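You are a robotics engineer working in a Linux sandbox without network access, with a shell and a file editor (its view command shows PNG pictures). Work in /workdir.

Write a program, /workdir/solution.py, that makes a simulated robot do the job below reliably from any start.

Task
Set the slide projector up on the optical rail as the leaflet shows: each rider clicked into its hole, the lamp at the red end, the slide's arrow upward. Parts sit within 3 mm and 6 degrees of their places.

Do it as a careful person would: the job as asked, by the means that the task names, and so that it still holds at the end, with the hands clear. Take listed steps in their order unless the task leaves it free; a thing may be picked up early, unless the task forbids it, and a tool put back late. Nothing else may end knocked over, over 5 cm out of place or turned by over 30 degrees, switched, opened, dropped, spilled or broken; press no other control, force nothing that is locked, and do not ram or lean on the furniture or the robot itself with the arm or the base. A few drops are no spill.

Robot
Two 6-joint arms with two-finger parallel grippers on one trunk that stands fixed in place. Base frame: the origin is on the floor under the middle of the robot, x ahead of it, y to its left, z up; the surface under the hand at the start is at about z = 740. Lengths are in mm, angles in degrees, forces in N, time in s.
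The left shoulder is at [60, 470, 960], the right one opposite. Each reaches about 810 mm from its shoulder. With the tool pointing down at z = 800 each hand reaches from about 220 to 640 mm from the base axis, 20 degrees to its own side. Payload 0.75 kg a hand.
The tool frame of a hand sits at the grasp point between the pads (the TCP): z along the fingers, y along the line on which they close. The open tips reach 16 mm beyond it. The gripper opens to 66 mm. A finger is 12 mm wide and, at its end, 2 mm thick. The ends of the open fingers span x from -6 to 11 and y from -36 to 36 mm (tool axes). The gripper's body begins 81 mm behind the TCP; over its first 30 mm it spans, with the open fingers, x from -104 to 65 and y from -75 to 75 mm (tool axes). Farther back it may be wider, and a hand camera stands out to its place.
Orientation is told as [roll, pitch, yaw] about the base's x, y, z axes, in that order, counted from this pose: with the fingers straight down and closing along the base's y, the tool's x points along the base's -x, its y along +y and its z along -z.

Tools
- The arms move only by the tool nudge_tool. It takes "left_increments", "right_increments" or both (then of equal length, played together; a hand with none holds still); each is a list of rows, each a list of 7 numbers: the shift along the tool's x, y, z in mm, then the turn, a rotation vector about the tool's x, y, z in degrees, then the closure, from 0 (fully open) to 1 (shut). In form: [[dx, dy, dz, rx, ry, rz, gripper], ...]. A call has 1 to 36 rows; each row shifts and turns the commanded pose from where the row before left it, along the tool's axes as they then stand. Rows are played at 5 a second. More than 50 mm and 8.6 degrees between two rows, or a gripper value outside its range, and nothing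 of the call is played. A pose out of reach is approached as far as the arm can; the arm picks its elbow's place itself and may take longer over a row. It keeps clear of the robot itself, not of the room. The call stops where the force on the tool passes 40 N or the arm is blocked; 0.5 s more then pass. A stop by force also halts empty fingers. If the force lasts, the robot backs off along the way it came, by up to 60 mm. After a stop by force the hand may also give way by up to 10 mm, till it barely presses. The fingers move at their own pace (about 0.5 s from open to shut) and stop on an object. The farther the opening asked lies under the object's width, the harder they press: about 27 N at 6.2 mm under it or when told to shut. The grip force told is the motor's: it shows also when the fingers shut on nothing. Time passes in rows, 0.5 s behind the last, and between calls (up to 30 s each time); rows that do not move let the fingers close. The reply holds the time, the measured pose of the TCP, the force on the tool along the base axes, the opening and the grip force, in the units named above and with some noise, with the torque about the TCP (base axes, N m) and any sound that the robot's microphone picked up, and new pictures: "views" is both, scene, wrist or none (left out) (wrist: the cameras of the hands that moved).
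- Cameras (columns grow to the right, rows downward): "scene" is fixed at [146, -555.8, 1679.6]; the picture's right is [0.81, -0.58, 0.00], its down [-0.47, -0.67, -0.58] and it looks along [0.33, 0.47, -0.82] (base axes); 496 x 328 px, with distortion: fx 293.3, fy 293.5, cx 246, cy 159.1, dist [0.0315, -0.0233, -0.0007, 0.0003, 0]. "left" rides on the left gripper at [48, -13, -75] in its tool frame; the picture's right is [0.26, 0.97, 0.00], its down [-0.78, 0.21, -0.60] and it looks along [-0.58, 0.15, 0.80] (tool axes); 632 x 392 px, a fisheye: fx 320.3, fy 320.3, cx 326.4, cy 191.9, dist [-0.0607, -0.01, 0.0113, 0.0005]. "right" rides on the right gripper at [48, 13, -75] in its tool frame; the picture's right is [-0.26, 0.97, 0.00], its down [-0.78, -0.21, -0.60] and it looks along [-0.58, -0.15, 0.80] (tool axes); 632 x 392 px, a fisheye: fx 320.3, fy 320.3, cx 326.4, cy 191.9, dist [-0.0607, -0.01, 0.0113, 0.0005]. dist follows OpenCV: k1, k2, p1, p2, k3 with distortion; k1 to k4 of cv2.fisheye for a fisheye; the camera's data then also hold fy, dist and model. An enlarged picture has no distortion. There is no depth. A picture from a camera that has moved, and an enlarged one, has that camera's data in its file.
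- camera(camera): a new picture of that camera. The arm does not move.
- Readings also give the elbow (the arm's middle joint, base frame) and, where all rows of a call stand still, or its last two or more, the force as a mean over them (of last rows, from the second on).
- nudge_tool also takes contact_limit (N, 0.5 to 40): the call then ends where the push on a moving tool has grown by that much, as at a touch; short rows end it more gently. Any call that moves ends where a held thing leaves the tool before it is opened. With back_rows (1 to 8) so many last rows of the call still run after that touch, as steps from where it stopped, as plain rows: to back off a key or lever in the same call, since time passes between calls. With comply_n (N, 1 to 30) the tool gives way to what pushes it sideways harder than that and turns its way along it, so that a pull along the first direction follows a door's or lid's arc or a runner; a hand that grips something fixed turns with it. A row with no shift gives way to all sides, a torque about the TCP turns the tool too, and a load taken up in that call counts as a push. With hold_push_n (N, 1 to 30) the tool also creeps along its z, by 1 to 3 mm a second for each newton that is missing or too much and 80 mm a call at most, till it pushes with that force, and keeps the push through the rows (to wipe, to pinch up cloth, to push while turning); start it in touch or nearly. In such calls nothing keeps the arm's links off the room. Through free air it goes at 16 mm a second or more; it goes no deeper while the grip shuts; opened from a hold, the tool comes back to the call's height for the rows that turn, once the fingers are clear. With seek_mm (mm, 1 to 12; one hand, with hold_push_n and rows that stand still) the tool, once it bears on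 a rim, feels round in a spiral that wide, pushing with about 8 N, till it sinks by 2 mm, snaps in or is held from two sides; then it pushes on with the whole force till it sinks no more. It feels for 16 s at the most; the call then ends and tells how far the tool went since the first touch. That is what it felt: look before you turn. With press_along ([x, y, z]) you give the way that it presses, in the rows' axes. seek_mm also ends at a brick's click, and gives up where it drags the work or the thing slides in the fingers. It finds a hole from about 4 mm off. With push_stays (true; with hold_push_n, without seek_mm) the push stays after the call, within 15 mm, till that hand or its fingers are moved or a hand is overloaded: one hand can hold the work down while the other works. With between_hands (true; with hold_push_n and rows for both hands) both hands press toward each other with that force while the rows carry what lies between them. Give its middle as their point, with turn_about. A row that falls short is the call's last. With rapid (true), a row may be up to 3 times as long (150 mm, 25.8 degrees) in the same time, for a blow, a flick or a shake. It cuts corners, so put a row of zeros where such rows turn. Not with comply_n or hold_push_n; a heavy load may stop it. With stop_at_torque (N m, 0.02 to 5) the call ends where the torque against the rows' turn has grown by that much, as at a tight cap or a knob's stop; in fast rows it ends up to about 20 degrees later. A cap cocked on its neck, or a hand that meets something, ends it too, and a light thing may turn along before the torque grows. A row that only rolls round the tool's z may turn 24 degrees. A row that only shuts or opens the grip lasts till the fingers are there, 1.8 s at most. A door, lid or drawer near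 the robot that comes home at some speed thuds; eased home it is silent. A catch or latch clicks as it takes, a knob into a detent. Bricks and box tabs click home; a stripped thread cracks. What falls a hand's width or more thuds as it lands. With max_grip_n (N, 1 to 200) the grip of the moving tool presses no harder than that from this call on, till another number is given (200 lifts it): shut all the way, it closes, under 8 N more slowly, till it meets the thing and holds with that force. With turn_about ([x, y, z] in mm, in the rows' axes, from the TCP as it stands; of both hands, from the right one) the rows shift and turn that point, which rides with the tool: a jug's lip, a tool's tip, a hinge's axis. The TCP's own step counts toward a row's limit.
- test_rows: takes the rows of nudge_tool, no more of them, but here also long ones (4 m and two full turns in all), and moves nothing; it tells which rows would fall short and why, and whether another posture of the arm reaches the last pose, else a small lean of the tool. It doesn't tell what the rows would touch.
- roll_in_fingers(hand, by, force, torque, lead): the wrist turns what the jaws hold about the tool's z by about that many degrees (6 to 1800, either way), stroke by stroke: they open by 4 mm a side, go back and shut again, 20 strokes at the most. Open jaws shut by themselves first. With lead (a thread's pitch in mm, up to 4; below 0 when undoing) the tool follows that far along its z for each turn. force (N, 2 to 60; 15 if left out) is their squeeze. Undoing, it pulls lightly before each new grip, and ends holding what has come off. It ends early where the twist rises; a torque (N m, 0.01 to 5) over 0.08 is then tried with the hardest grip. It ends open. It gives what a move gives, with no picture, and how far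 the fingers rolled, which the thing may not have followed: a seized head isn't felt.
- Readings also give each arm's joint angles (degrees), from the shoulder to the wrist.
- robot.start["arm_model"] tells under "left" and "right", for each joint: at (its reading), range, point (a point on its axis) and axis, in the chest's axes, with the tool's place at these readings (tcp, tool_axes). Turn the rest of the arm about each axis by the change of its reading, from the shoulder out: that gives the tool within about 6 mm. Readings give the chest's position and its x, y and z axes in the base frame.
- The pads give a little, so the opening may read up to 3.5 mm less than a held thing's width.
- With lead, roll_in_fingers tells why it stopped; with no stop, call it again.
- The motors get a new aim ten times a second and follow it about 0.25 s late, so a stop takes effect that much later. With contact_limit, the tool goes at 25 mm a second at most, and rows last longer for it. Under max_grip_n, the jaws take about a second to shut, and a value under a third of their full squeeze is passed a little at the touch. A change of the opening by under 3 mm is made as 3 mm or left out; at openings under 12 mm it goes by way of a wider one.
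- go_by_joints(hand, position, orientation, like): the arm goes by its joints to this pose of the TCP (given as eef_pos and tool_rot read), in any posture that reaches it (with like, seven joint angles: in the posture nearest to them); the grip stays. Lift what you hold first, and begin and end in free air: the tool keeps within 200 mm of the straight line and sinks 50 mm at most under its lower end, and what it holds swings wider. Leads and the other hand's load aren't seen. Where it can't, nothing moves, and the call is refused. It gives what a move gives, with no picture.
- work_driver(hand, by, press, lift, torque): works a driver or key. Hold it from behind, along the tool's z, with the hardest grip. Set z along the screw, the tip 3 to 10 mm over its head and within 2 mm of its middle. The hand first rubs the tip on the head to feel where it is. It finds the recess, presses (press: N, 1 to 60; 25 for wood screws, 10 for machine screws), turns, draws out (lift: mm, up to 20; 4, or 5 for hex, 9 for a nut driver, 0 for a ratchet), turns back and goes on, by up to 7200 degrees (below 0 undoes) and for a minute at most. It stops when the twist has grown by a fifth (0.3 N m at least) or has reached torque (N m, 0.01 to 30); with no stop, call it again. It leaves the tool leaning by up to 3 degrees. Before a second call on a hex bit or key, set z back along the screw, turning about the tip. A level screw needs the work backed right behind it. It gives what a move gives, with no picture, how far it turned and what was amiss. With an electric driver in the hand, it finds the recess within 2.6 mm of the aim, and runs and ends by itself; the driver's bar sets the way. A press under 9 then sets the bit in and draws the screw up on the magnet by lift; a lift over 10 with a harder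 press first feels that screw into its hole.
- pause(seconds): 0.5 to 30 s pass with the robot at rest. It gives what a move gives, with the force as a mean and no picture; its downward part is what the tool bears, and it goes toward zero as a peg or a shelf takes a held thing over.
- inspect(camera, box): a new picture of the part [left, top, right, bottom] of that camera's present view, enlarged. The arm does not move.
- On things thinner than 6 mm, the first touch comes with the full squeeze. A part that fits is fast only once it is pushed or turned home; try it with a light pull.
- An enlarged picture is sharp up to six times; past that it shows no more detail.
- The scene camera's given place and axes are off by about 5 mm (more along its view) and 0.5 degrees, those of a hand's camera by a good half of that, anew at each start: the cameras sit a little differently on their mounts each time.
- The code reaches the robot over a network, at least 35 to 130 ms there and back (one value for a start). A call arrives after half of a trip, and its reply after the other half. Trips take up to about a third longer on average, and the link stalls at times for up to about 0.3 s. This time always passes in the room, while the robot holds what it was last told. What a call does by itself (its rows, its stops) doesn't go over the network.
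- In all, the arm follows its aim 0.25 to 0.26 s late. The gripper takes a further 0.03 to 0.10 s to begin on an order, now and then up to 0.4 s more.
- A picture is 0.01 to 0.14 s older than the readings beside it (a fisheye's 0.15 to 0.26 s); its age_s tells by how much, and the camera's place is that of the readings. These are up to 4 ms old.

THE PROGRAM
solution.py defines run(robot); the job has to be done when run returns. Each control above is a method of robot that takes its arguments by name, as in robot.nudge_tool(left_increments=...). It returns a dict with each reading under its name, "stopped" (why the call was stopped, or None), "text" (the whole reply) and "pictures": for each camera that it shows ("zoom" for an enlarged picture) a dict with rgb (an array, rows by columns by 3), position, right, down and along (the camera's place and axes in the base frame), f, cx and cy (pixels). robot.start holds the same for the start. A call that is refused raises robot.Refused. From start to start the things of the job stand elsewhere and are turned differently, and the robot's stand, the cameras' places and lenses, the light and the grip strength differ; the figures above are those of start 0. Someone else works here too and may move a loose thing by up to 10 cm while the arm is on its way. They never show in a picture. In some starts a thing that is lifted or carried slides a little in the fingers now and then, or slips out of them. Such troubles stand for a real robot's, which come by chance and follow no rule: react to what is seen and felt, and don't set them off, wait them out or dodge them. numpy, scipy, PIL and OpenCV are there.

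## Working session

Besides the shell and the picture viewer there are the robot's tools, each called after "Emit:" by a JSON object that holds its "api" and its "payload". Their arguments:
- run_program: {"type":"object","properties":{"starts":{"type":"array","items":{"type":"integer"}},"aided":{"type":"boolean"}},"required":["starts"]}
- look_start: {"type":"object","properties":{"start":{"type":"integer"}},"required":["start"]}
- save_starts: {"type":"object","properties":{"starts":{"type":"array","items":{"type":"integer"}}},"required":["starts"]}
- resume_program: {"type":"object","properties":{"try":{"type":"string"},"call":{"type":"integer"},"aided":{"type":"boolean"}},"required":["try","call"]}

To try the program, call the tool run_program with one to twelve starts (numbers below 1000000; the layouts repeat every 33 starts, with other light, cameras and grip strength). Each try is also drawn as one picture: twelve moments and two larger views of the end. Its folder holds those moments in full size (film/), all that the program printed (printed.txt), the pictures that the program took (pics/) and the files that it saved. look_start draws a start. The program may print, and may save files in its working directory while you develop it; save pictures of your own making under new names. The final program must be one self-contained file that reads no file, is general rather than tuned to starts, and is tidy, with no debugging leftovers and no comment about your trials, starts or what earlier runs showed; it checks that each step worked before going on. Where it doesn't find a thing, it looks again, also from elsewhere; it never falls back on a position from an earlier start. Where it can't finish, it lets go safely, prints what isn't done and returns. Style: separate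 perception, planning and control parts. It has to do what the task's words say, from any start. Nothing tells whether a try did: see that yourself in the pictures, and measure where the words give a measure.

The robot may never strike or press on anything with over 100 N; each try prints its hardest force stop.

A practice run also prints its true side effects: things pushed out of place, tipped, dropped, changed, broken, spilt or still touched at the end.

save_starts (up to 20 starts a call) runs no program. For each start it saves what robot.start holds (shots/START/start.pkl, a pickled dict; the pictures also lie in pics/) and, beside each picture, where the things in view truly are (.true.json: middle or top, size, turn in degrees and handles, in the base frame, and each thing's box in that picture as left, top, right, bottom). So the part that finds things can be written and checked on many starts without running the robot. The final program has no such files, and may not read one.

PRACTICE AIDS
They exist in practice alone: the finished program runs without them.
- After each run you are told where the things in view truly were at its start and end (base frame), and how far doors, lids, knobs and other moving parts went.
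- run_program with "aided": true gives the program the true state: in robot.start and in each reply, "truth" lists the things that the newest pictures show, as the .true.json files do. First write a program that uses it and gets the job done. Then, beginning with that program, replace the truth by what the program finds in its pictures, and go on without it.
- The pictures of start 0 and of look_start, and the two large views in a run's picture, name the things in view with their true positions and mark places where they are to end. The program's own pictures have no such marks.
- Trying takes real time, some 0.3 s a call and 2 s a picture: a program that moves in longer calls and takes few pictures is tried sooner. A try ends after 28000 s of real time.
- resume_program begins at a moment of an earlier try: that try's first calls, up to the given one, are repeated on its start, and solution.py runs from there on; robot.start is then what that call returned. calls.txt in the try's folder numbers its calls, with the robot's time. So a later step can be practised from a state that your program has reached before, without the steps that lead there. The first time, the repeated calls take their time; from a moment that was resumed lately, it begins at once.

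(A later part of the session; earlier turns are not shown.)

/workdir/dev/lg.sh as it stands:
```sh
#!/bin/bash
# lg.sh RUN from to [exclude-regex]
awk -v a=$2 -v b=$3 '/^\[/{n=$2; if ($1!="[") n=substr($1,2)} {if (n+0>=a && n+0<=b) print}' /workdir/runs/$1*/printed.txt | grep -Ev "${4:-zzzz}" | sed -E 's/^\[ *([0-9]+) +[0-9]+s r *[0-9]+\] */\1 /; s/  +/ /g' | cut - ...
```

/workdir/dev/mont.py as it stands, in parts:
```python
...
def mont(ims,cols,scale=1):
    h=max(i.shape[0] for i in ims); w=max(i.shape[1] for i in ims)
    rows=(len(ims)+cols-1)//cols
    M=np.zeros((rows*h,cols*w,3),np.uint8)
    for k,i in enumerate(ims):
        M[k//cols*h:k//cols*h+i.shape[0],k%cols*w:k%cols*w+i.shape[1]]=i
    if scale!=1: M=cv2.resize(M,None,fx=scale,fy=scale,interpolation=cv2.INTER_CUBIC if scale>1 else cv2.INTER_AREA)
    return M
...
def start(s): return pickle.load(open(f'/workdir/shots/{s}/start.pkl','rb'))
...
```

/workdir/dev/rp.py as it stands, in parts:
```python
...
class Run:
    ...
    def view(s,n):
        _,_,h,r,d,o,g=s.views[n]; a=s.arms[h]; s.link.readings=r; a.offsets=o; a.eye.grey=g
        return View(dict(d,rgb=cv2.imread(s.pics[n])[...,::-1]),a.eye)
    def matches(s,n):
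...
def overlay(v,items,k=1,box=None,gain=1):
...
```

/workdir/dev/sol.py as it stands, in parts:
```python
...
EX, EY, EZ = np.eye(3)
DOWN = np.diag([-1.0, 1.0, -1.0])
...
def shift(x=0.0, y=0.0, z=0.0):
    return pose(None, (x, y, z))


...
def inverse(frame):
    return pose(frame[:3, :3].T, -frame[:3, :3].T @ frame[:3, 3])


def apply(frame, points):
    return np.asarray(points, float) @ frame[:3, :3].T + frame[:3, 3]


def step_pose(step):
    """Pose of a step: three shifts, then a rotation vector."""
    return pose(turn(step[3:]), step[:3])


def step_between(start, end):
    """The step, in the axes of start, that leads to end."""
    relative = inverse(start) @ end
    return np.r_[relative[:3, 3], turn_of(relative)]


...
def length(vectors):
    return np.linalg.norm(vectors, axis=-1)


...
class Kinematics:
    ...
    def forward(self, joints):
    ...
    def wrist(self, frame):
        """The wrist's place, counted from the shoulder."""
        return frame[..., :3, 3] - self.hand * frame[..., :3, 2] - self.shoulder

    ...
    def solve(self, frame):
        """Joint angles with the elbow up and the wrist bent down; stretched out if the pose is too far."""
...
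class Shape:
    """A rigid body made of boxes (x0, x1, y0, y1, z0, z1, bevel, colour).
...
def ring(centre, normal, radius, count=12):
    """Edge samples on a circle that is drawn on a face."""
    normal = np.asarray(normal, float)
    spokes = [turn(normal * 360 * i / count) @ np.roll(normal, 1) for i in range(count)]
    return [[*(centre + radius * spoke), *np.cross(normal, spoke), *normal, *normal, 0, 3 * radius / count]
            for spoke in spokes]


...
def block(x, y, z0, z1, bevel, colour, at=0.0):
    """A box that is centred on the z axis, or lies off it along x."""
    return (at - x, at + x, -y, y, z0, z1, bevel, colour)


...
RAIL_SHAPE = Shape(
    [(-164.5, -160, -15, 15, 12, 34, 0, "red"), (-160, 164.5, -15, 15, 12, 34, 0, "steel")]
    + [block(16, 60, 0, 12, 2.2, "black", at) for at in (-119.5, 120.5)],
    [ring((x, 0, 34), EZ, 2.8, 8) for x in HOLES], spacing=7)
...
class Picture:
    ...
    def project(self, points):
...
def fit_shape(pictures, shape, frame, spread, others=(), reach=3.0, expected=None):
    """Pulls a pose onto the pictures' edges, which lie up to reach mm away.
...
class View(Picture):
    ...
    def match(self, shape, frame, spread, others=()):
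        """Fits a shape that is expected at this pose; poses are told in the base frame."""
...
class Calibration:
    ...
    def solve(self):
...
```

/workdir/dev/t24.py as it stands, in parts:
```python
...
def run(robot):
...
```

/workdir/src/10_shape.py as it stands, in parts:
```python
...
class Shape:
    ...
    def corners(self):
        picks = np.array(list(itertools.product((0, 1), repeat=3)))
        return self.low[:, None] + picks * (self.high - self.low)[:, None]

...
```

View /workdir/tmp/a.png

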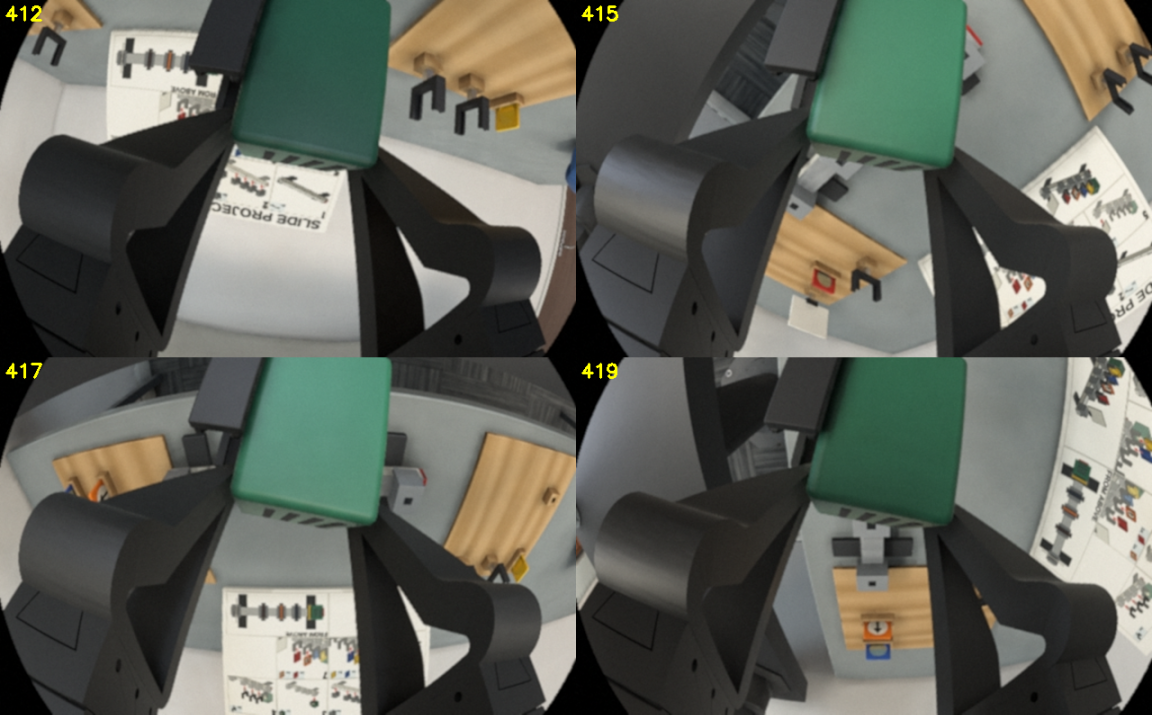

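```bash
cd /workdir/dev; W=130 ./lg.sh 023_start100 603 670 "fingers |travel" | grep -vE "^6(2[4-7]|3[4-7]|4[5-8]|5[6-8]) inch"; python3 ov.py 023_start100 607,609,621,634,645,656 0.7 3 2>&1 | tail -1
```

```text
603 match #603 screen sup 0.77 n 65 col 0.93 [ 1.8 -0.4 2.3 -0.6 -0.6 -0.5]
603 plan screen [ 536. -403.9 832. ] held 0.0 right pinch 0 slant 13 q [ 8 24 95 -2 48 8] -> screen at station 5 right pinch 0 sla
605 match #605 screen sup 0.84 n 50 col 0.92 [-0.2 0.6 1.2 -0.1 0. -0.5]
605 match #605 assembly sup 0.72 n 301 [ 0.3 -0.5 -0.2 0.1 0.4 0.2]
605 match #605 assembly sup 0.93 n 17 [ 0.2 0.1 0.2 -0. 0. 0.4]
607 match #607 screen sup 0.85 n 62 col 0.90 [ 0.1 -0.8 0.4 -0.4 0.1 0.4]
607 match #607 assembly sup 0.77 n 40 [-0. -0.1 0.3 0. 0.1 0.2]
608 inch z812.0 [-0.6 -0.3 -0.1] F [-1.7 -2.1 1.4]
609 inch z807.9 [ 0.1 -1. 0.3] F [-2.2 -3.5 0.8]
610 inch z805.7 [1. 0. 0.] F [-2.9 -4. -0.2]
611 inch z804.5 [1.1 0.2 1.2] F [-3.2 -3.8 -0.2]
612 inch z803.9 [-0.5 1.6 0.4] F [1.9 2.2 1.1]
613 inch z803.5 [-0.4 1.8 0.6] F [1.3 3.5 4.8]
614 inch z803.3 [-0.3 1.9 0.8] F [2.1 4.1 4.3]
615 inch z803.2 [-0.1 1.4 0.9] F [2.2 5.7 3. ]
616 inch z798.6 [0.1 2.1 5.4] F [-1.4 0.8 13.8]
617 inch z795.1 [10.5 2.5 7.8] F [-0.3 1.6 24.9]
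617 offer MISS [10.5 2.5 22.3] F [-0.3 1.6 24.9]
618 inch z814.9 [ -2.5 -5.7 -13.8] F [ 1.9 -0.2 0.9]
619 inch z831.9 [-6. -4. -6.5] F [ 0.3 1.2 -3.3]
621 match #621 screen sup 0.82 n 61 col 0.93 [-0.6 5.9 -2.8 3.8 0.9 1. ]
621 match #621 assembly sup 0.71 n 37 [-0.1 -0.3 0.1 0. 0.1 0.1]
623 match #623 screen sup 0.82 n 60 col 0.89 [-0.2 -0.4 -0.6 -0.2 0.2 0.2]
623 match #623 assembly sup 0.71 n 45 [ 0.2 0.3 0.4 -0. 0. 0.1]
628 inch z795.6 [0.9 1.3 4.1] F [-3.9 -1.3 7.1]
629 lean 10 [ 351.6 -178.9 799.6] F [ 1.6 2.4 10.3]
630 lean 13 [ 351.6 -178.9 799.6] F [ 2.7 0.7 11.2]
630 offer MISS [ 1. 1.4 18.6] F [ 2.7 0.7 11.2]
631 inch z811.6 [-2.5 -1.3 -2.4] F [-2.1 -3.5 -1.5]
632 inch z828.6 [0.3 1.2 1.6] F [ 0.5 0.4 -4.5]
634 match #634 screen sup 0.82 n 61 col 0.91 [ 0. 0. -0.3 0.1 -0.1 -0. ]
634 match #634 assembly sup 0.75 n 41 [-0.2 -0.2 0.1 0. 0. 0.1]
638 inch z799.1 [0.4 1.1 1.2] F [-0.7 -0.7 1.6]
639 inch z795.6 [1.2 2.7 3.6] F [-0.8 0.1 12.7]
640 lean 10 [ 351.6 -179.1 799.2] F [3.3 3.4 8.7]
641 lean 13 [ 351.5 -179.1 799.2] F [ 1.9 2. 12.6]
641 offer MISS [ 1. 2.1 18.1] F [ 1.9 2. 12.6]
642 inch z811.2 [-3. -2.8 -2.4] F [-1.8 -1.7 -1. ]
643 inch z828.2 [0.9 1.1 1.8] F [ 0.1 1.2 -4.1]
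645 match #645 screen sup 0.83 n 60 col 0.90 [-0.1 0.1 -0.1 0. 0.1 0.1]
645 match #645 assembly sup 0.80 n 45 [-0.2 -0.2 0.1 -0. 0. 0. ]
649 inch z799.2 [-0. -0.2 -0.2] F [-3.7 -2.9 5.2]
650 inch z795.7 [2.4 2.1 3.4] F [-4.4 -4.4 7.9]
651 lean 10 [ 353.2 -176.2 799.1] F [3. 2. 9.]
652 lean 13 [ 353.2 -176.3 799.1] F [ 2.2 1.7 12.6]
652 offer MISS [ 3. 2.8 17.9] F [ 2.2 1.7 12.6]
653 inch z811.1 [-1.4 0.6 -0.7] F [-3.2 -2.6 -0.9]
654 inch z828.1 [-0.2 1.6 0.1] F [ 0.3 0.6 -3.6]
656 match #656 screen sup 0.83 n 61 col 0.92 [ 0.1 0.2 0.2 0.2 -0.1 -0. ]
656 match #656 assembly sup 0.79 n 40 [-0.1 0.3 0.2 -0.1 0. 0.1]
659 inch z806.3 [ 0.5 0.4 -0.3] F [0. 0. 1.6]
660 inch z799.4 [ 0.1 -0.2 -0.2] F [-3.1 -4. 0.3]
661 inch z795.9 [ 2.2 -0.9 0.6] F [-2.7 -4.4 0.8]
662 lean 10 [ 352.5 -182.6 794.1] F [2.5 1.2 1.2]
662 offer IN [ 1.1 -2.7 12.7] F [2.5 1.2 1.2]
663 inch z786.1 [ 2. -2.6 1.9] F [2.1 0. 2.1]
664 inch z780.4 [1.7 0.1 4.3] F [-2.9 -4.3 9.9]
665 inch z780.4 [ 0.9 -0.8 0.1] F [4.5 1.2 3.7]
666 lean 8 [ 351.2 -180.9 779.7] F [3.5 2.5 5.5]
667 lean 2 [ 351.3 -180.8 779.8] F [-0.1 0.9 2.6]
667 home [ 0.8 -0.8 -1.6] F [-0.1 0.9 2.6]
670 match #670 assembly sup 0.82 n 165 [ 0.4 -0.1 0.8 -0. 0.2 0.1]
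670 match #670 assembly sup 0.80 n 56 [-0.1 -0.2 0.1 0.1 0.1 0.6]
670 match #670 screen sup 0.96 n 63 col 0.87 [ 0.2 0. -0.6 0.5 -0.2 -0.1]
670 PUT screen [ 350.9 -180.1 835.7] tilt 1 screen at station 5 [ 0.2 0. -0.6 0.5 -0.2 -0.1] 
670 SEATED screen at station 5
670 plan yellow filter [530. 425.2 770.6] 0.4 left pinch 1 slant 15 q [ 11 38 86 -17 61 111] -> yellow filter at station 1 left pi
ValueError: 609 is not in list
```

```bash
cd /workdir
cat > dev/t26.py <<'E'
from rp import *
for s in (99,100,103,108,112,104):
    R=Run(f'023_start{s}')
    for h in('left','right'):
        T=[e for e in R.log if e[0]=='travel' and e[2]==h and (s!=104 or e[1]<285)]
        aim,q,tg,pv=(np.array([e[i] for e in T]) for i in(3,4,5,6)); cl=np.array([e[7] for e in T])
        L=R.arms[h].links; reach=length(L.wrist(L.forward(q))[:,:2])/500
        out=[]
        for j in range(3):
            d=(tg-pv)[:,j]; ok=(abs(d)>1)&(cl<.99)&(abs(aim-q).max(1)<4); w=np.sign(d)
            r=reach if j<2 else np.sin(np.radians(q[:,1]+q[:,2]))
            A=np.c_[np.ones(len(w)),r-.9,w,w*(r-.9)][ok]; y=(aim-q)[ok,j]
            c=np.linalg.lstsq(A,y,rcond=None)[0]; out.append('%s sd%.2f'%(c,(A@c-y).std()))
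        ok=(cl<.99)
        print(s,h[0],len(T),*out,'wrist',(aim-q)[ok,3:].mean(0),(aim-q)[ok,3:].std(0))
E
cd dev; python3 t26.py | sed 's/  */ /g'
```

```text
99 l 83 [ 0.07 -0.24 -0.03 -0.2 ] sd0.11 [-0.66 -2.29 0.81 0.76] sd0.16 [ 0.11 5.51 0.72 -5.05] sd0.37 wrist [-0.03 -0.19 -0.02] [0.32 0.41 0.27]
99 r 119 [ 0.17 -1.42 0.01 0.5 ] sd0.17 [-0.56 -2.17 0.75 -0. ] sd0.31 [ 0.26 -1.05 0.41 0.44] sd0.45 wrist [-0.56 0.01 0.41] [0.47 0.34 0.4 ]
100 l 115 [-0.07 -0.61 -0. 0.1 ] sd0.27 [-0.92 -1.31 0.81 1.72] sd0.28 [ -2.03 28.05 2.37 -29.13] sd0.75 wrist [-0.26 0.03 0.15] [0.38 0.64 0.35]
100 r 113 [ 0.09 -0.87 -0.06 0.25] sd0.26 [-0.31 -1.53 0.8 1.29] sd0.36 [-0.42 0.17 0.35 -0.58] sd0.58 wrist [-0.67 0.26 0.47] [0.63 0.41 0.48]
103 l 70 [-0. 0.26 0.03 0.61] sd0.19 [-0.24 -1.86 0.72 0.29] sd0.20 [ 0.41 -5.2 -0.11 4.51] sd0.22 wrist [ 0.06 -0.16 -0.08] [0.45 0.42 0.35]
103 r 76 [ 0.06 -0.61 0.01 -0.28] sd0.10 [-0.48 -1.26 0.66 0.87] sd0.16 [ 0.09 -2.93 0.12 1.74] sd0.36 wrist [-0.71 0.15 0.32] [0.45 0.37 0.37]
108 l 83 [ 0.05 -0.31 0.05 0.05] sd0.10 [-0.88 -2.15 0.76 1.49] sd0.32 [ 0.94 0.53 0.27 -1.93] sd0.78 wrist [-0.27 -0.22 0.11] [0.41 0.51 0.34]
108 r 81 [ 0.06 -0.58 -0.1 -0. ] sd0.21 [-0.33 -1.49 0.76 1.09] sd0.25 [ 0.15 0.42 0.53 -0.77] sd0.40 wrist [-0.5 -0.17 0.37] [0.43 0.46 0.37]
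112 l 36 [ 0.18 -0.77 -0.12 0.09] sd0.19 [-0.63 -3.28 0.78 -0.56] sd0.14 [ -2.28 35.87 2.83 -35.1 ] sd0.43 wrist [-0.41 -0.13 0.26] [0.3 0.46 0.33]
112 r 98 [-0.03 -1.6 0.07 0.65] sd0.17 [-0.33 -1.92 0.73 0.6 ] sd0.17 [-0.09 -1.64 0.36 -0.32] sd0.33 wrist [-0.33 -0.12 0.28] [0.52 0.28 0.41]
104 l 42 [-0.15 0.96 -0.05 0.28] sd0.11 [-0.75 -1.89 0.92 1.83] sd0.22 [-0.1 -0.73 0.44 0.5 ] sd0.32 wrist [ 0.52 -0.02 -0.42] [0.42 0.3 0.34]
104 r 35 [ 0.12 -0.82 -0.07 -1.03] sd0.18 [-0.11 -0.35 0.81 -0.22] sd0.07 [ 0.33 -6.68 0.17 6.63] sd0.05 wrist [-0.59 0.08 0.52] [0.41 0.28 0.42]
```

```bash
cd /workdir && cat > dev/t26.py <<'E'
from rp import *
for s in (99,100,103,108,112):
    R=Run(f'023_start{s}')
    for h in('left','right'):
        T=[e for e in R.log if e[0]=='travel' and e[2]==h and e[7]<.99 and (s!=112 or e[1]<385)]
        aim,q,tg,pv=(np.array([e[i] for e in T]) for i in(3,4,5,6))
        a=R.arms[h]; L=a.links; R.link.readings=R.start; P0=a.read_pose; C=shift(*P0[:3,3])
        reach=length(L.wrist(L.forward(q))[:,:2])/500-.9; w=np.sign(tg-pv); ok=abs(tg-pv)>1; ok[:,[0,3,4,5]]=True; FA=L.forward(aim)
        def res(p,sel=slice(None)):
            r=L.solve(C@step_pose(p[:6])@inverse(C)@FA)-q
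            r[:,:3]-=w[:,:3]*p[6:9]; r[:,1]-=p[9]+p[10]*reach+p[12]*w[:,1]*reach; r[:,2]-=p[11]
            return (r*ok/[.1,.15,.2,.3,.3,.3])[sel].ravel()
        p=least_squares(res,np.zeros(13),loss='soft_l1').x
        print(s,h[0],'E',p[:6],'rot0',R.start[h+'_tool_rot'],'slack',p[6:9],'sag2',p[9:11],'sag3',p[11:],'sd',res(p).reshape(-1,6).std(0)*[.1,.15,.2,.3,.3,.3])
        n=len(T)
        for sel in(slice(0,n//3),slice(2*n//3,n)): print('      ',least_squares(lambda e:res(np.r_[e,p[6:]],sel),p[:6],loss='soft_l1').x,end='')
        print()
E
cd dev; python3 t26.py | sed 's/  */ /g'
```

```text
99 l E [ 0.03 -0.24 5.93 -0.57 -0.82 -0. ] rot0 [0.5, 0.7, -0.2] slack [0.11 0.79 0.44] sag2 [-1.14 -1.8 ] sag3 [-0.33 0.88] sd [0.16 0.07 0.1 0.23 0.3 0.21]
 [ 0.15 0.2 5.75 -0.63 -0.81 0.13] [-0.45 -0.82 4.7 -0.52 -0.72 -0.12]
99 r E [ 1.08 -0.19 8.61 1.12 -0.68 0. ] rot0 [-0.8, 0.4, 0.2] slack [0.06 0.81 0.45] sag2 [-1.04 -1.57] sag3 [-0.48 0.33] sd [0.14 0.13 0.11 0.2 0.25 0.28]
 [-0.11 -0.03 8.21 1.07 -0.49 -0.04] [ 1.23 -0.66 7.63 0.96 -0.62 -0.01]
100 l E [-1.27 1.1 2.07 -0.27 -0.14 -0.09] rot0 [0.5, 0.7, -0.1] slack [0.1 0.93 0.03] sag2 [-1.35 -1.22] sag3 [0.72 2.33] sd [0.28 0.41 0.4 0.31 0.43 0.31]
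 [-0.36 -0.14 3.88 -0.44 -0.51 -0.05] [-1.56 1.74 1.52 -0.21 -0.06 -0.19]
100 r E [ 0.56 1.08 8.25 1.05 -0.73 0.05] rot0 [-0.8, 0.7, 0.3] slack [0.05 0.91 0.51] sag2 [-0.79 -1.72] sag3 [-0.73 1.22] sd [0.2 0.18 0.3 0.23 0.34 0.33]
 [ 0.28 0.47 8. 1.07 -0.69 0.07] [ 1.19 1.91 8.97 1.03 -0.84 0.01]
103 l E [-0.29 0.09 5.97 -0.41 -0.74 0.07] rot0 [0.5, 0.7, -0.2] slack [0.09 0.7 0.3 ] sag2 [-0.96 -1.5 ] sag3 [-0.23 0.2 ] sd [0.13 0.1 0.13 0.21 0.41 0.27]
 [ 0.48 -0.33 5.22 -0.42 -0.79 0.13] [-0.48 0.35 6.13 -0.43 -0.72 0.02]
103 r E [ 0.3 1.33 6.62 0.95 -0.54 -0.08] rot0 [-0.9, 0.6, 0.2] slack [0.08 0.72 0.49] sag2 [-0.99 -1.27] sag3 [-0.4 0.68] sd [0.15 0.09 0.15 0.23 0.32 0.27]
 [ 0.22 0.86 6.82 0.86 -0.5 0.05] [ 0.03 1.49 6.37 0.97 -0.65 -0.09]
108 l E [ 1.38 -1.24 5.73 -0.79 -0.69 0.03] rot0 [0.7, 0.7, -0.2] slack [0.11 0.78 0.59] sag2 [-0.94 -2.14] sag3 [-0.3 0.94] sd [0.17 0.16 0.24 0.22 0.32 0.26]
 [ 0.49 -0.57 4.58 -0.69 -0.53 0.12] [ 1.46 -1.73 5.85 -0.78 -0.92 -0.09]
108 r E [ 0.61 0.7 8.75 0.9 -0.64 0.08] rot0 [-0.7, 0.6, 0.3] slack [0.1 0.82 0.55] sag2 [-0.97 -1.73] sag3 [-0.39 1.31] sd [0.16 0.13 0.24 0.19 0.4 0.26]
 [-0.84 0.28 7.86 0.84 -0.6 0. ] [ 0.82 0.48 8.62 0.88 -0.46 0.13]
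112 l E [ 0.39 -0.09 9.08 -1.1 -0.57 0.11] rot0 [0.8, 0.4, -0.2] slack [0.06 0.71 0.2 ] sag2 [-1.15 -2.16] sag3 [-0.25 0.14] sd [0.15 0.04 0.14 0.2 0.29 0.23]
 [ 0.16 0.43 8.53 -1.03 -0.58 0.16] [ 0.09 0.06 8.31 -1.05 -0.52 -0.07]
112 r E [-0.42 -0.15 7.46 1. -0.42 0.02] rot0 [-0.8, 0.4, 0.2] slack [0.06 0.77 0.46] sag2 [-1.03 -2.22] sag3 [-0.45 0.79] sd [0.14 0.12 0.15 0.24 0.31 0.24]
 [-0.56 -0.39 6.62 0.93 -0.45 0.05] [-0.25 -0.58 7.66 0.96 -0.42 0.07]
```

```bash
cd /workdir
cd dev; W=170 ./lg.sh 023_start112 77 119 "fingers " | grep -vE "inch z(79|78|77)" ; for s in 99 100 108; do grep -A7 -E "gripped (29|30|28)" ../runs/023_start$s/printed.txt | grep -E "travel|inch" | head -3 | cut -c1-100; done
```

```text
77 recognise #77 lamp 0.79 [339. 318.4 795.5] tilt 1
77 PUT lamp [339. 318.4 795.5] tilt 1
77 surveyed [array([-0.1, 0.1, -0.5, 0.9, -0.9, -0.8]), array([ 0.1, 0.2, -0.2, -1.3, -0.1, 0.2])] 739.8 lost []
77 railplan [ 436.9 -129.4 140.8] berth [ 356. -104. 270.] to [ 416. -116.] -120 right pinch 2 slant 15 q [ 48 45 79 -18 57 97] right pinch 2 slant 15 q [ 43 37 95 8 34 -
78 travel [-1.6 0.9 -0.9] 0.8 slack [0.14, 0.82, 0.36]
79 travel [-4.7 -0.4 -1.7] 1.2 slack [0.14, 0.82, 0.36]
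81 travel [-3.5 0.5 -1.8] 0.7 slack [0.14, 0.82, 0.36]
82 match #82 rail sup 0.90 n 135 col 0.23 [ 0.8 -0.3 1.3 -0.6 -0.4 0. ]
83 travel [-2.3 -0.4 -1.7] 0.7 slack [0.14, 0.82, 0.36]
86 inch z766.9 [1.2 0.3 1.7] F [1. 1.5 2.6]
87 inch z762.1 [-1.1 -0.5 -0.8] F [-3. -3.1 2.7]
88 gripped 29.9 pad [ 0.5 1.1 20.2]
90 travel [-1.1 -7.8 -5.8] 7.4 slack [0.14, 0.82, 0.29]
91 inch z764.1 [-2. 3.6 1.7] F [-6.2 -6.5 -6.6]
92 inch z760.1 [-0.1 5.5 5.9] F [-3.3 -2. 10.2]
93 lean 0 [ 416.3 -111.9 766. ] F [-0.1 -0.6 0.7]
95 travel [-1.7 0.7 -0.7] 0.5 slack [0.2, 0.82, 0.35]
96 travel [-1.4 -0.2 0.8] 0.4 slack [0.2, 0.82, 0.35]
98 travel [-1.1 -0.7 -1.3] 0.4 slack [0.2, 0.82, 0.35]
99 match #99 assembly sup 0.83 n 243 [-0.9 1.6 0.4 -0.8 -0.1 -3.2]
99 match #99 assembly sup 0.82 n 244 [ -0.6 1.7 0.3 -0.9 -0. -11.2]
99 match #99 assembly sup 0.30 n 281 [ 5.5 23.3 -0.6 0.5 0.4 -8.8]
99 railplan [ 417.2 -110.8 -133.9] berth [ 356. -104. 270.] to [ 356. -104.] -90 right pinch 2 slant 15 q [45 37 94 0 34 -1] right pinch 2 slant 15 q [ 47 34 100 18 36 -5
100 travel [-1.3 -0.7 -1.1] 0.9 slack [0.2, 0.82, 0.35]
102 travel [-2.4 -0.9 -0.4] 0.8 slack [0.2, 0.82, 0.35]
103 match #103 rail sup 0.85 n 137 col 0.29 [ 1.3 -0.3 1.8 -0.2 -0.5 -0.1]
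104 travel [-3.8 -0.8 -2.2] 0.8 slack [0.2, 0.82, 0.35]
107 inch z767.5 [ 0.5 -1.1 0. ] F [-4. -4. 2.]
108 inch z762.7 [-0.5 0.7 0.2] F [-4. -3.8 1.9]
109 gripped 29.9 pad [-0.1 -0.8 21.2]
110 travel [ 4.8 -9.6 -8.5] 4.4 slack [0.15, 0.82, 0.29]
111 inch z765.0 [-9.3 -0.5 -2. ] F [-1.1 -2.7 -4.1]
112 inch z761.0 [-5.7 3.8 2.6] F [ -8.6 -10.2 3.8]
113 lean 0 [ 349.4 -100.1 763.7] F [ 2.5 1.2 -0.8]
115 travel [-1.1 1.1 1. ] 0.4 slack [0.21, 0.85, 0.35]
116 travel [-2.3 -0.2 2.5] 0.8 slack [0.21, 0.85, 0.35]
118 travel [-1.4 -1.1 -0.1] 0.2 slack [0.21, 0.85, 0.35]
119 match #119 assembly sup 0.79 n 279 [-3.7 -1.1 0.7 -0.4 0. 4.7]
119 match #119 assembly sup 0.79 n 279 [-3.9 -0.6 0.6 -0.4 0.1 -3.3]
119 match #119 assembly sup 0.79 n 279 [ -3.9 -0. 0.5 -0.4 0.2 -11.3]
119 railplan [349.3 -96.5 -94.6] berth None
119 plan rider [310.6 96.8 766.7] 0.2 right pinch 0 slant 24 q [ 68 51 67 -11 40 76] -> rider at station 1 right pinch 0 slant 15 q [ 57 50 63 9 54 -33]
119 plan rider [436. 97.9 766.8] 0.2 left pinch 0 slant 20 q [ 51 57 53 -18 81 57] -> rider at station 1 left pinch 0 slant 7 q [ 57 50 62 -5 74 144]
119 plan rider [356.2 220.7 770.3] 0.1 left pinch 0 slant 8 q [ 44 25 111 -11 44 105] -> rider at station 1 left pinch 0 slant 8 q [ 57 50 62 -5 74 144]
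[ 117  208s r 221]       travel [-1.6 -3.8 -9. ] 2.7 slack [0.14, 0.78, 0.38]
[ 118  208s r 222]       inch z766.0 [-3.7 -1.  -0.5] F [ -1.1  -1.6 -14.4]
[ 119  209s r 223]       inch z762.0 [3.6 2.1 8.5] F [ -4.1  -4.3 -10.2]
[  86  174s r 190]       travel [-2.8 -5.4 -8.4] 7.3 slack [0.14, 0.82, 0.47]
[  87  175s r 192]       inch z765.0 [-1.6  4.8  8.9] F [-6.5 -9.1 -9. ]
[  88  176s r 193]       inch z761.0 [1.3 0.9 3. ] F [2.5 5.2 1.7]
[  79  146s r 166]       travel [  4.   -9.6 -10.3] 1.4 slack [0.14, 0.82, 0.36]
[  80  146s r 167]       inch z763.2 [-12.    5.6  -1.1] F [ -3.8  -2.9 -12.4]
[  81  148s r 168]       inch z759.2 [ 2.3 -3.1  1.4] F [ 1.1  0.9 -8.9]
```

```bash
cd /workdir && cat > dev/t27.py <<'E'
from rp import *
R=Run('023_start99'); ims=[]
ns=[n for n in R.views if 633<=n<=640]; print(ns)
for n in ns:
    v=R.view(n); M=R.matches(n); m=max(M,key=lambda m:m.support*(1 if length(step_between(M[min(1,len(M)-1)].frame,m.fit))<12 else 0))
    print(n,'%.2f'%m.support,step_between(M[min(1,len(M)-1)].frame,m.fit),'others',[round(x.support,2) for x in M])
    if n>633:
        f=v.match(RAIL_SHAPE,m.fit,[3,3,3,1,1,1],[(m.shape,m.fit)]); print('   bare',f.support,f.count)
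    ims.append(overlay(v,[(m.shape,m.fit,m.others)],640/v.size[0]*(1 if n==633 else 2),None if n==633 else (170,0,486,316)))
cv2.imwrite('/workdir/tmp/a.png',mont(ims,2,.85))
E
cd dev; python3 t27.py | sed 's/np.float64//g'
```

```text
[633, 635, 637, 639]
633 0.46 [ 0.12 -0.3  -0.16  0.48  0.47 -0.06] others [(0.46)]
635 0.49 [ 0.41  0.04 -0.21 -0.02  0.41  0.73] others [(0.49), (0.49), (0.49), (0.36), (0.49), (0.3), (0.32), (0.29), (0.27)]
   bare 0.7767860051074723 107
637 0.56 [ 0.92  1.23 -0.59  0.35  0.03  0.71] others [(0.56), (0.56), (0.56), (0.44), (0.56), (0.23), (0.26), (0.24), (0.24)]
   bare 0.8498562816007981 71
639 0.55 [ 0.19 -0.45 -0.18 -0.38  0.4   0.53] others [(0.55), (0.55), (0.55), (0.39), (0.32), (0.24), (0.23), (0.27), (0.25)]
   bare 0.7469431814352869 140
```

View /workdir/tmp/a.png

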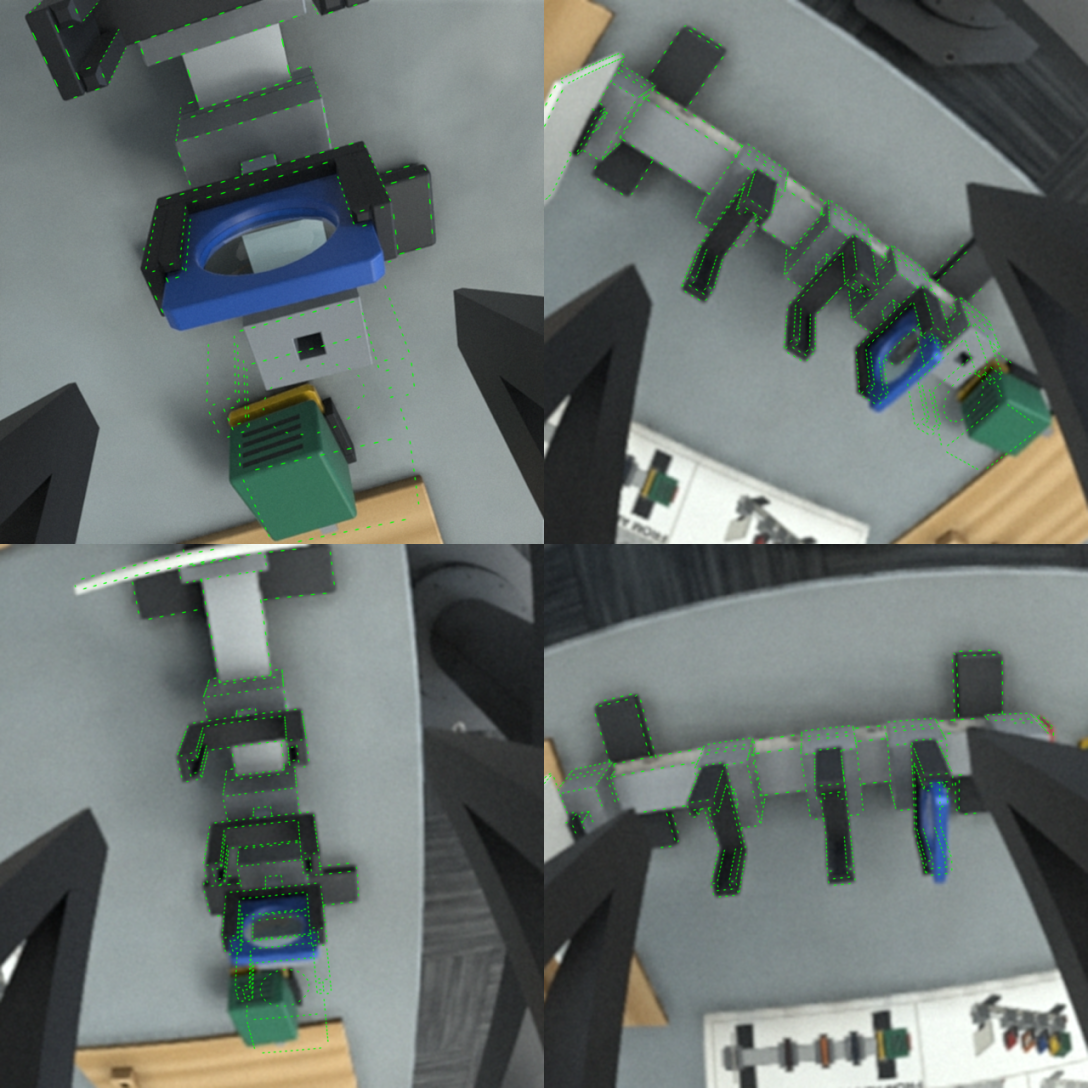

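```bash
cd /workdir && cat > dev/t27.py <<'E'
from rp import *
ims=[]
for s,want in((99,[512]),(108,None)):
    R=Run(f'023_start{s}')
    ns=want or [e[1] for e in R.log if e[0]=='match' and isinstance(e[2],str) and e[2] in('slide',)]
    for n in ns:
        v=R.view(n)
        if v.fisheye is not None: continue
        m=[m for m in R.matches(n) if m.name!='assembly'][0]; print(s,n,m.support)
        px=v.project(apply(inverse(v.camera)@m.fit,m.shape.corners.reshape(-1,3))); c=(px.min(0)+px.max(0))/2; h=np.ptp(px,axis=0).max()/2+15
        box=[int(max(c[0]-h,0)),int(max(c[1]-h*.8,0)),int(c[0]+h),int(c[1]+h*.8)]
        ims.append(overlay(v,[(m.shape,m.fit,m.others)],600/(2*h),box))
cv2.imwrite('/workdir/tmp/a.png',mont(ims[:6],3,.9))
E
cd dev; python3 t27.py | sed 's/np.float64//g'; cat ../src/10_shape.py | sed -n 1,75p
```

```text
99 512 0.7233485335502599
108 591 0.8471766146522088
108 601 0.7658174231945785
108 605 0.644000472413259
108 621 0.6154936020304717
# =============================================================================
# Shapes: the kit's parts as boxes, with sample points on their edges
# =============================================================================

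class Shape:
    """A rigid body made of boxes (x0, x1, y0, y1, z0, z1, bevel, colour).

    Edge samples are rows of: point, tangent, the normals of the two faces that
    meet there, the bevel and the length of edge that the sample stands for.
    """

    def __init__(self, boxes, marks=(), spacing=4.0):
        self.low = np.array([box[0:6:2] for box in boxes], float).reshape(-1, 3)
        self.high = np.array([box[1:6:2] for box in boxes], float).reshape(-1, 3)
        self.colours = [box[7] for box in boxes]
        rows = [row for index, box in enumerate(boxes) for row in self._box_edges(index, box[6], spacing)]
        self.edges = np.array(rows + [row for mark in marks for row in mark], float)

    @classmethod
    def joined(cls, pieces):
        """One shape out of several (shape, pose) that stand square to each other."""
        whole = cls([])
        corners = np.vstack([apply(frame, shape.corners) for shape, frame in pieces])
        whole.low, whole.high = corners.min(1), corners.max(1)
        whole.edges = np.vstack([np.hstack([apply(frame, shape.edges[:, :3]),
                                            shape.edges[:, 3:12] @ np.kron(np.eye(3), frame[:3, :3].T),
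                                            shape.edges[:, 12:]]) for shape, frame in pieces])
        return whole

    def _colour_at(self, point):
        inside = np.flatnonzero(((point > self.low) & (point < self.high)).all(1))
        return self.colours[inside[0]] if len(inside) else None

    def _box_edges(self, index, bevel, spacing):
        middle, half = (self.low[index] + self.high[index]) / 2, (self.high[index] - self.low[index]) / 2
        for axis, sign1, sign2 in itertools.product(range(3), (-1, 1), (-1, 1)):
            along, normal1, normal2 = np.roll(np.eye(3), -axis, 0) * [[1], [sign1], [sign2]]
            span = 2 * (half[axis] - bevel) - 1.5
            if span < 1:
                continue
            count = max(1, round(span / spacing))
            for offset in (np.arange(count) + 0.5) * span / count - span / 2:
                point = middle + half * (normal1 + normal2) + offset * along
                beside = [self._colour_at(point + 0.1 * way)
                          for way in (normal1 - normal2, normal2 - normal1, normal1 + normal2)]
                if not any(beside):
                    yield [*point, *along, *normal1, *normal2, bevel, span / count]
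                elif self.colours[index] not in beside and not (beside[0] and beside[1]):
                    free = normal2 if beside[0] else normal1
                    yield [*point, *along, *free, *free, 0, span / count]

    @cached_property
    def corners(self):
        picks = np.array(list(itertools.product((0, 1), repeat=3)))
        return self.low[:, None] + picks * (self.high - self.low)[:, None]

    @cached_property
    def middle(self):
        return (self.low.min(0) + self.high.max(0)) / 2

    @cached_property
    def radius(self):
        return length(self.corners - self.middle).max()

    @cached_property
    def skin(self):
        """Points just outside the faces, and the colour under each."""
        points, colours = [], []
        for low, high, colour in zip(self.low, self.high, self.colours):
            lines = [np.linspace(a, b, 2 * max(1, round((b - a) / 8)) + 1)[1::2] for a, b in zip(low, high)]
            for axis in range(3):
                face = list(itertools.product(*lines[:axis], (low[axis] - 0.1, high[axis] + 0.1), *lines[axis + 1:]))
                points += face
                colours += [colour] * len(face)
        outside = self.distance(np.array(points)) > 0
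```

View /workdir/tmp/a.png

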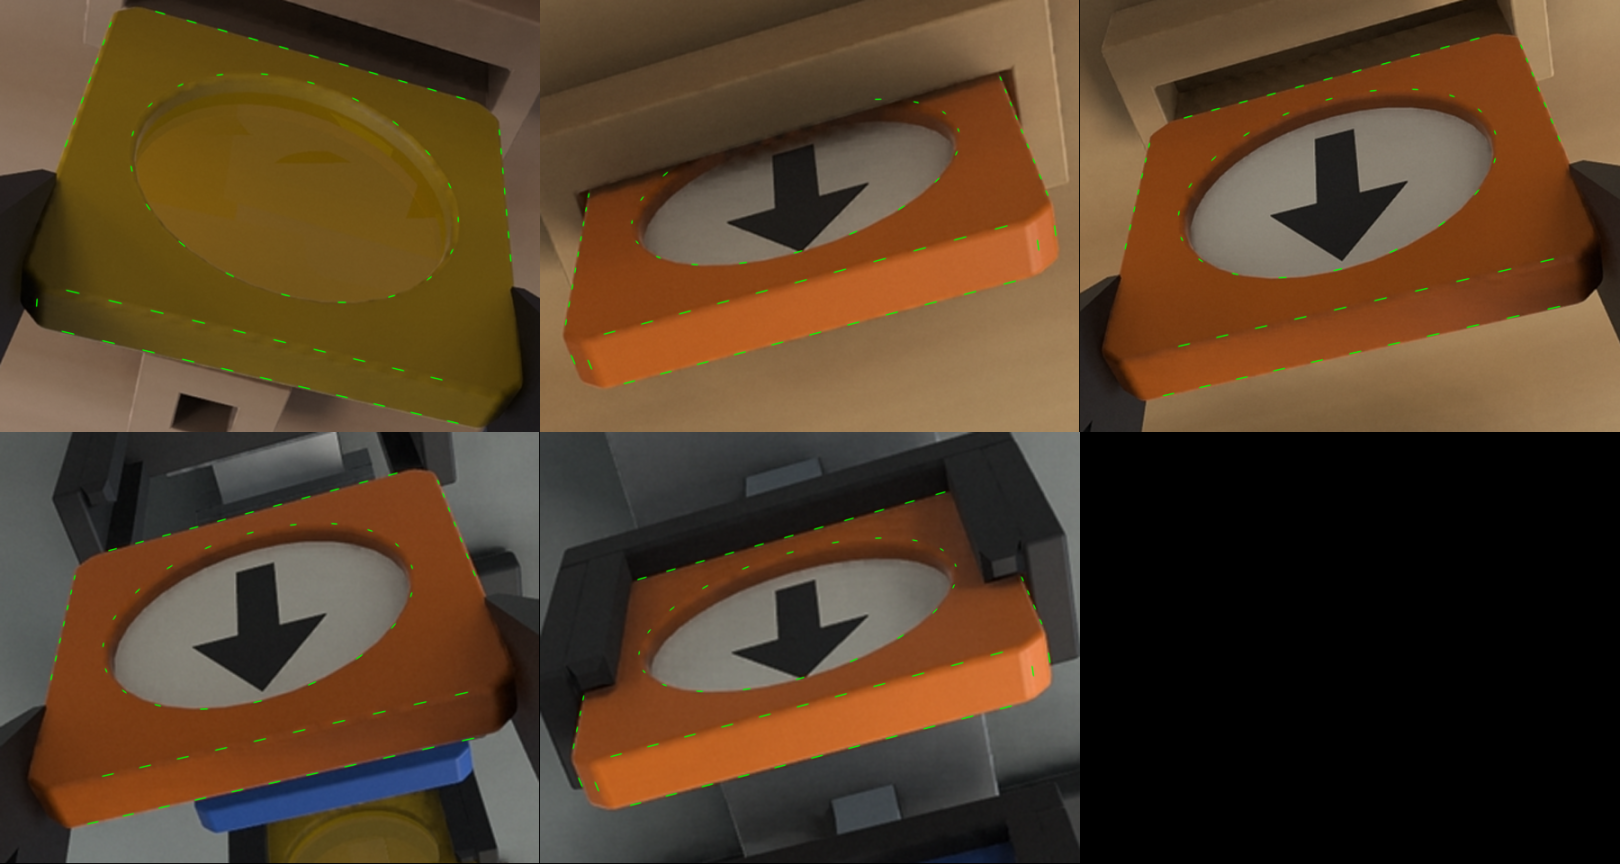

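```bash
cd /workdir && cat > dev/t27.py <<'E'
from rp import *
import collections
D=[]
for s in (100,103,108):
    R=Run(f'023_start{s}')
    for n in sorted({e[1] for e in R.log if e[0]=='match' and isinstance(e[2],str) and e[2] in('slide','blue lens','red lens','yellow filter')}):
        v=R.view(n); m=[m for m in R.matches(n) if m.name!='assembly'][0]
        if v.fisheye is None and m.support>.6: B=inverse(v.camera); D.append((v,B@m.fit,[(a,B@b) for a,b in m.others]))
print(len(D))
def sc(t,w,h,r,bv):
    S=Shape([block(t,w,2,48,bv,'red'),block(t,23,25-h,25+h,bv,'red')],[ring((t*s,0,25),EX*s,r,20) for s in(-1,1)])
    F=[fit_shape([v],S,f,[2,2,2,2,2,2],o,reach=1.5) for v,f,o in D]
    return np.mean([f.support for f in F]),np.min([f.support for f in F]),np.mean([length(apply(f.frame,S.middle))/length(apply(d[1],S.middle)) for f,d in zip(F,D)])
for p in[(3,25,25,18.7,.5),(3,24.75,24.75,18.5,.5),(2.75,24.75,24.75,18.5,.5),(3,24.75,25,18.5,.5),(3,25,25,19,.5),(3,25,25,19,0.1),(3,25,25,19,1),(3,25,25,18.5,1),(2.75,25,25,19,.5)]: print(p,'%.3f %.2f %.4f'%sc(*p))
E
cd dev; python3 t27.py; cd ../runs; python3 - <<'E'
import re,collections,numpy as np,glob
B=collections.defaultdict(list)
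for f in glob.glob('02[23]_start*/printed.txt'):
    for l in open(f):
        m=re.search(r'match #\d+ (.*) sup ([\d.]+) n (\d+) col ([\d.]+)',l)
        if m: s,n,c=map(float,m.groups()[1:]); B[m.group(1)].append(s*n/(n+5)*min(1,.4+2.5*c))
for k,v in B.items(): print(k,len(v),np.round(sorted(v)[:14],2),'med %.2f'%np.median(v))
E
```

```text
47
(3, 25, 25, 18.7, 0.5) 0.719 0.61 0.9999
(3, 24.75, 24.75, 18.5, 0.5) 0.721 0.61 0.9911
(2.75, 24.75, 24.75, 18.5, 0.5) 0.656 0.57 0.9869
(3, 24.75, 25, 18.5, 0.5) 0.716 0.61 0.9916
(3, 25, 25, 19, 0.5) 0.693 0.56 0.9995
(3, 25, 25, 19, 0.1) 0.699 0.59 1.0043
(3, 25, 25, 19, 1) 0.659 0.55 0.9935
(3, 25, 25, 18.5, 1) 0.707 0.61 0.9942
(2.75, 25, 25, 19, 0.5) 0.610 0.51 0.9958
rail 3501 [0.08 0.08 0.08 0.08 0.08 0.08 0.08 0.08 0.08 0.08 0.08 0.08 0.08 0.08] med 0.19
rider 226 [0.18 0.19 0.2  0.22 0.39 0.62 0.64 0.65 0.65 0.66 0.66 0.68 0.68 0.68] med 0.80
lamp 81 [0.   0.18 0.19 0.2  0.25 0.31 0.34 0.66 0.67 0.68 0.68 0.68 0.69 0.7 ] med 0.76
holder 120 [0.17 0.22 0.29 0.32 0.33 0.37 0.39 0.4  0.4  0.41 0.41 0.41 0.42 0.42] med 0.79
screen 26 [0.68 0.7  0.7  0.7  0.72 0.73 0.74 0.74 0.76 0.76 0.76 0.76 0.76 0.77] med 0.76
yellow filter 32 [0.12 0.17 0.48 0.49 0.5  0.55 0.58 0.58 0.58 0.59 0.61 0.63 0.63 0.64] med 0.66
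blue lens 19 [0.59 0.6  0.61 0.61 0.61 0.61 0.63 0.64 0.64 0.65 0.66 0.67 0.67 0.67] med 0.65
slide 15 [0.57 0.58 0.59 0.59 0.59 0.6  0.65 0.66 0.68 0.69 0.72 0.73 0.73 0.77] med 0.66
red lens 15 [0.58 0.59 0.59 0.61 0.63 0.66 0.69 0.69 0.71 0.72 0.78 0.78 0.78 0.79] med 0.69
```

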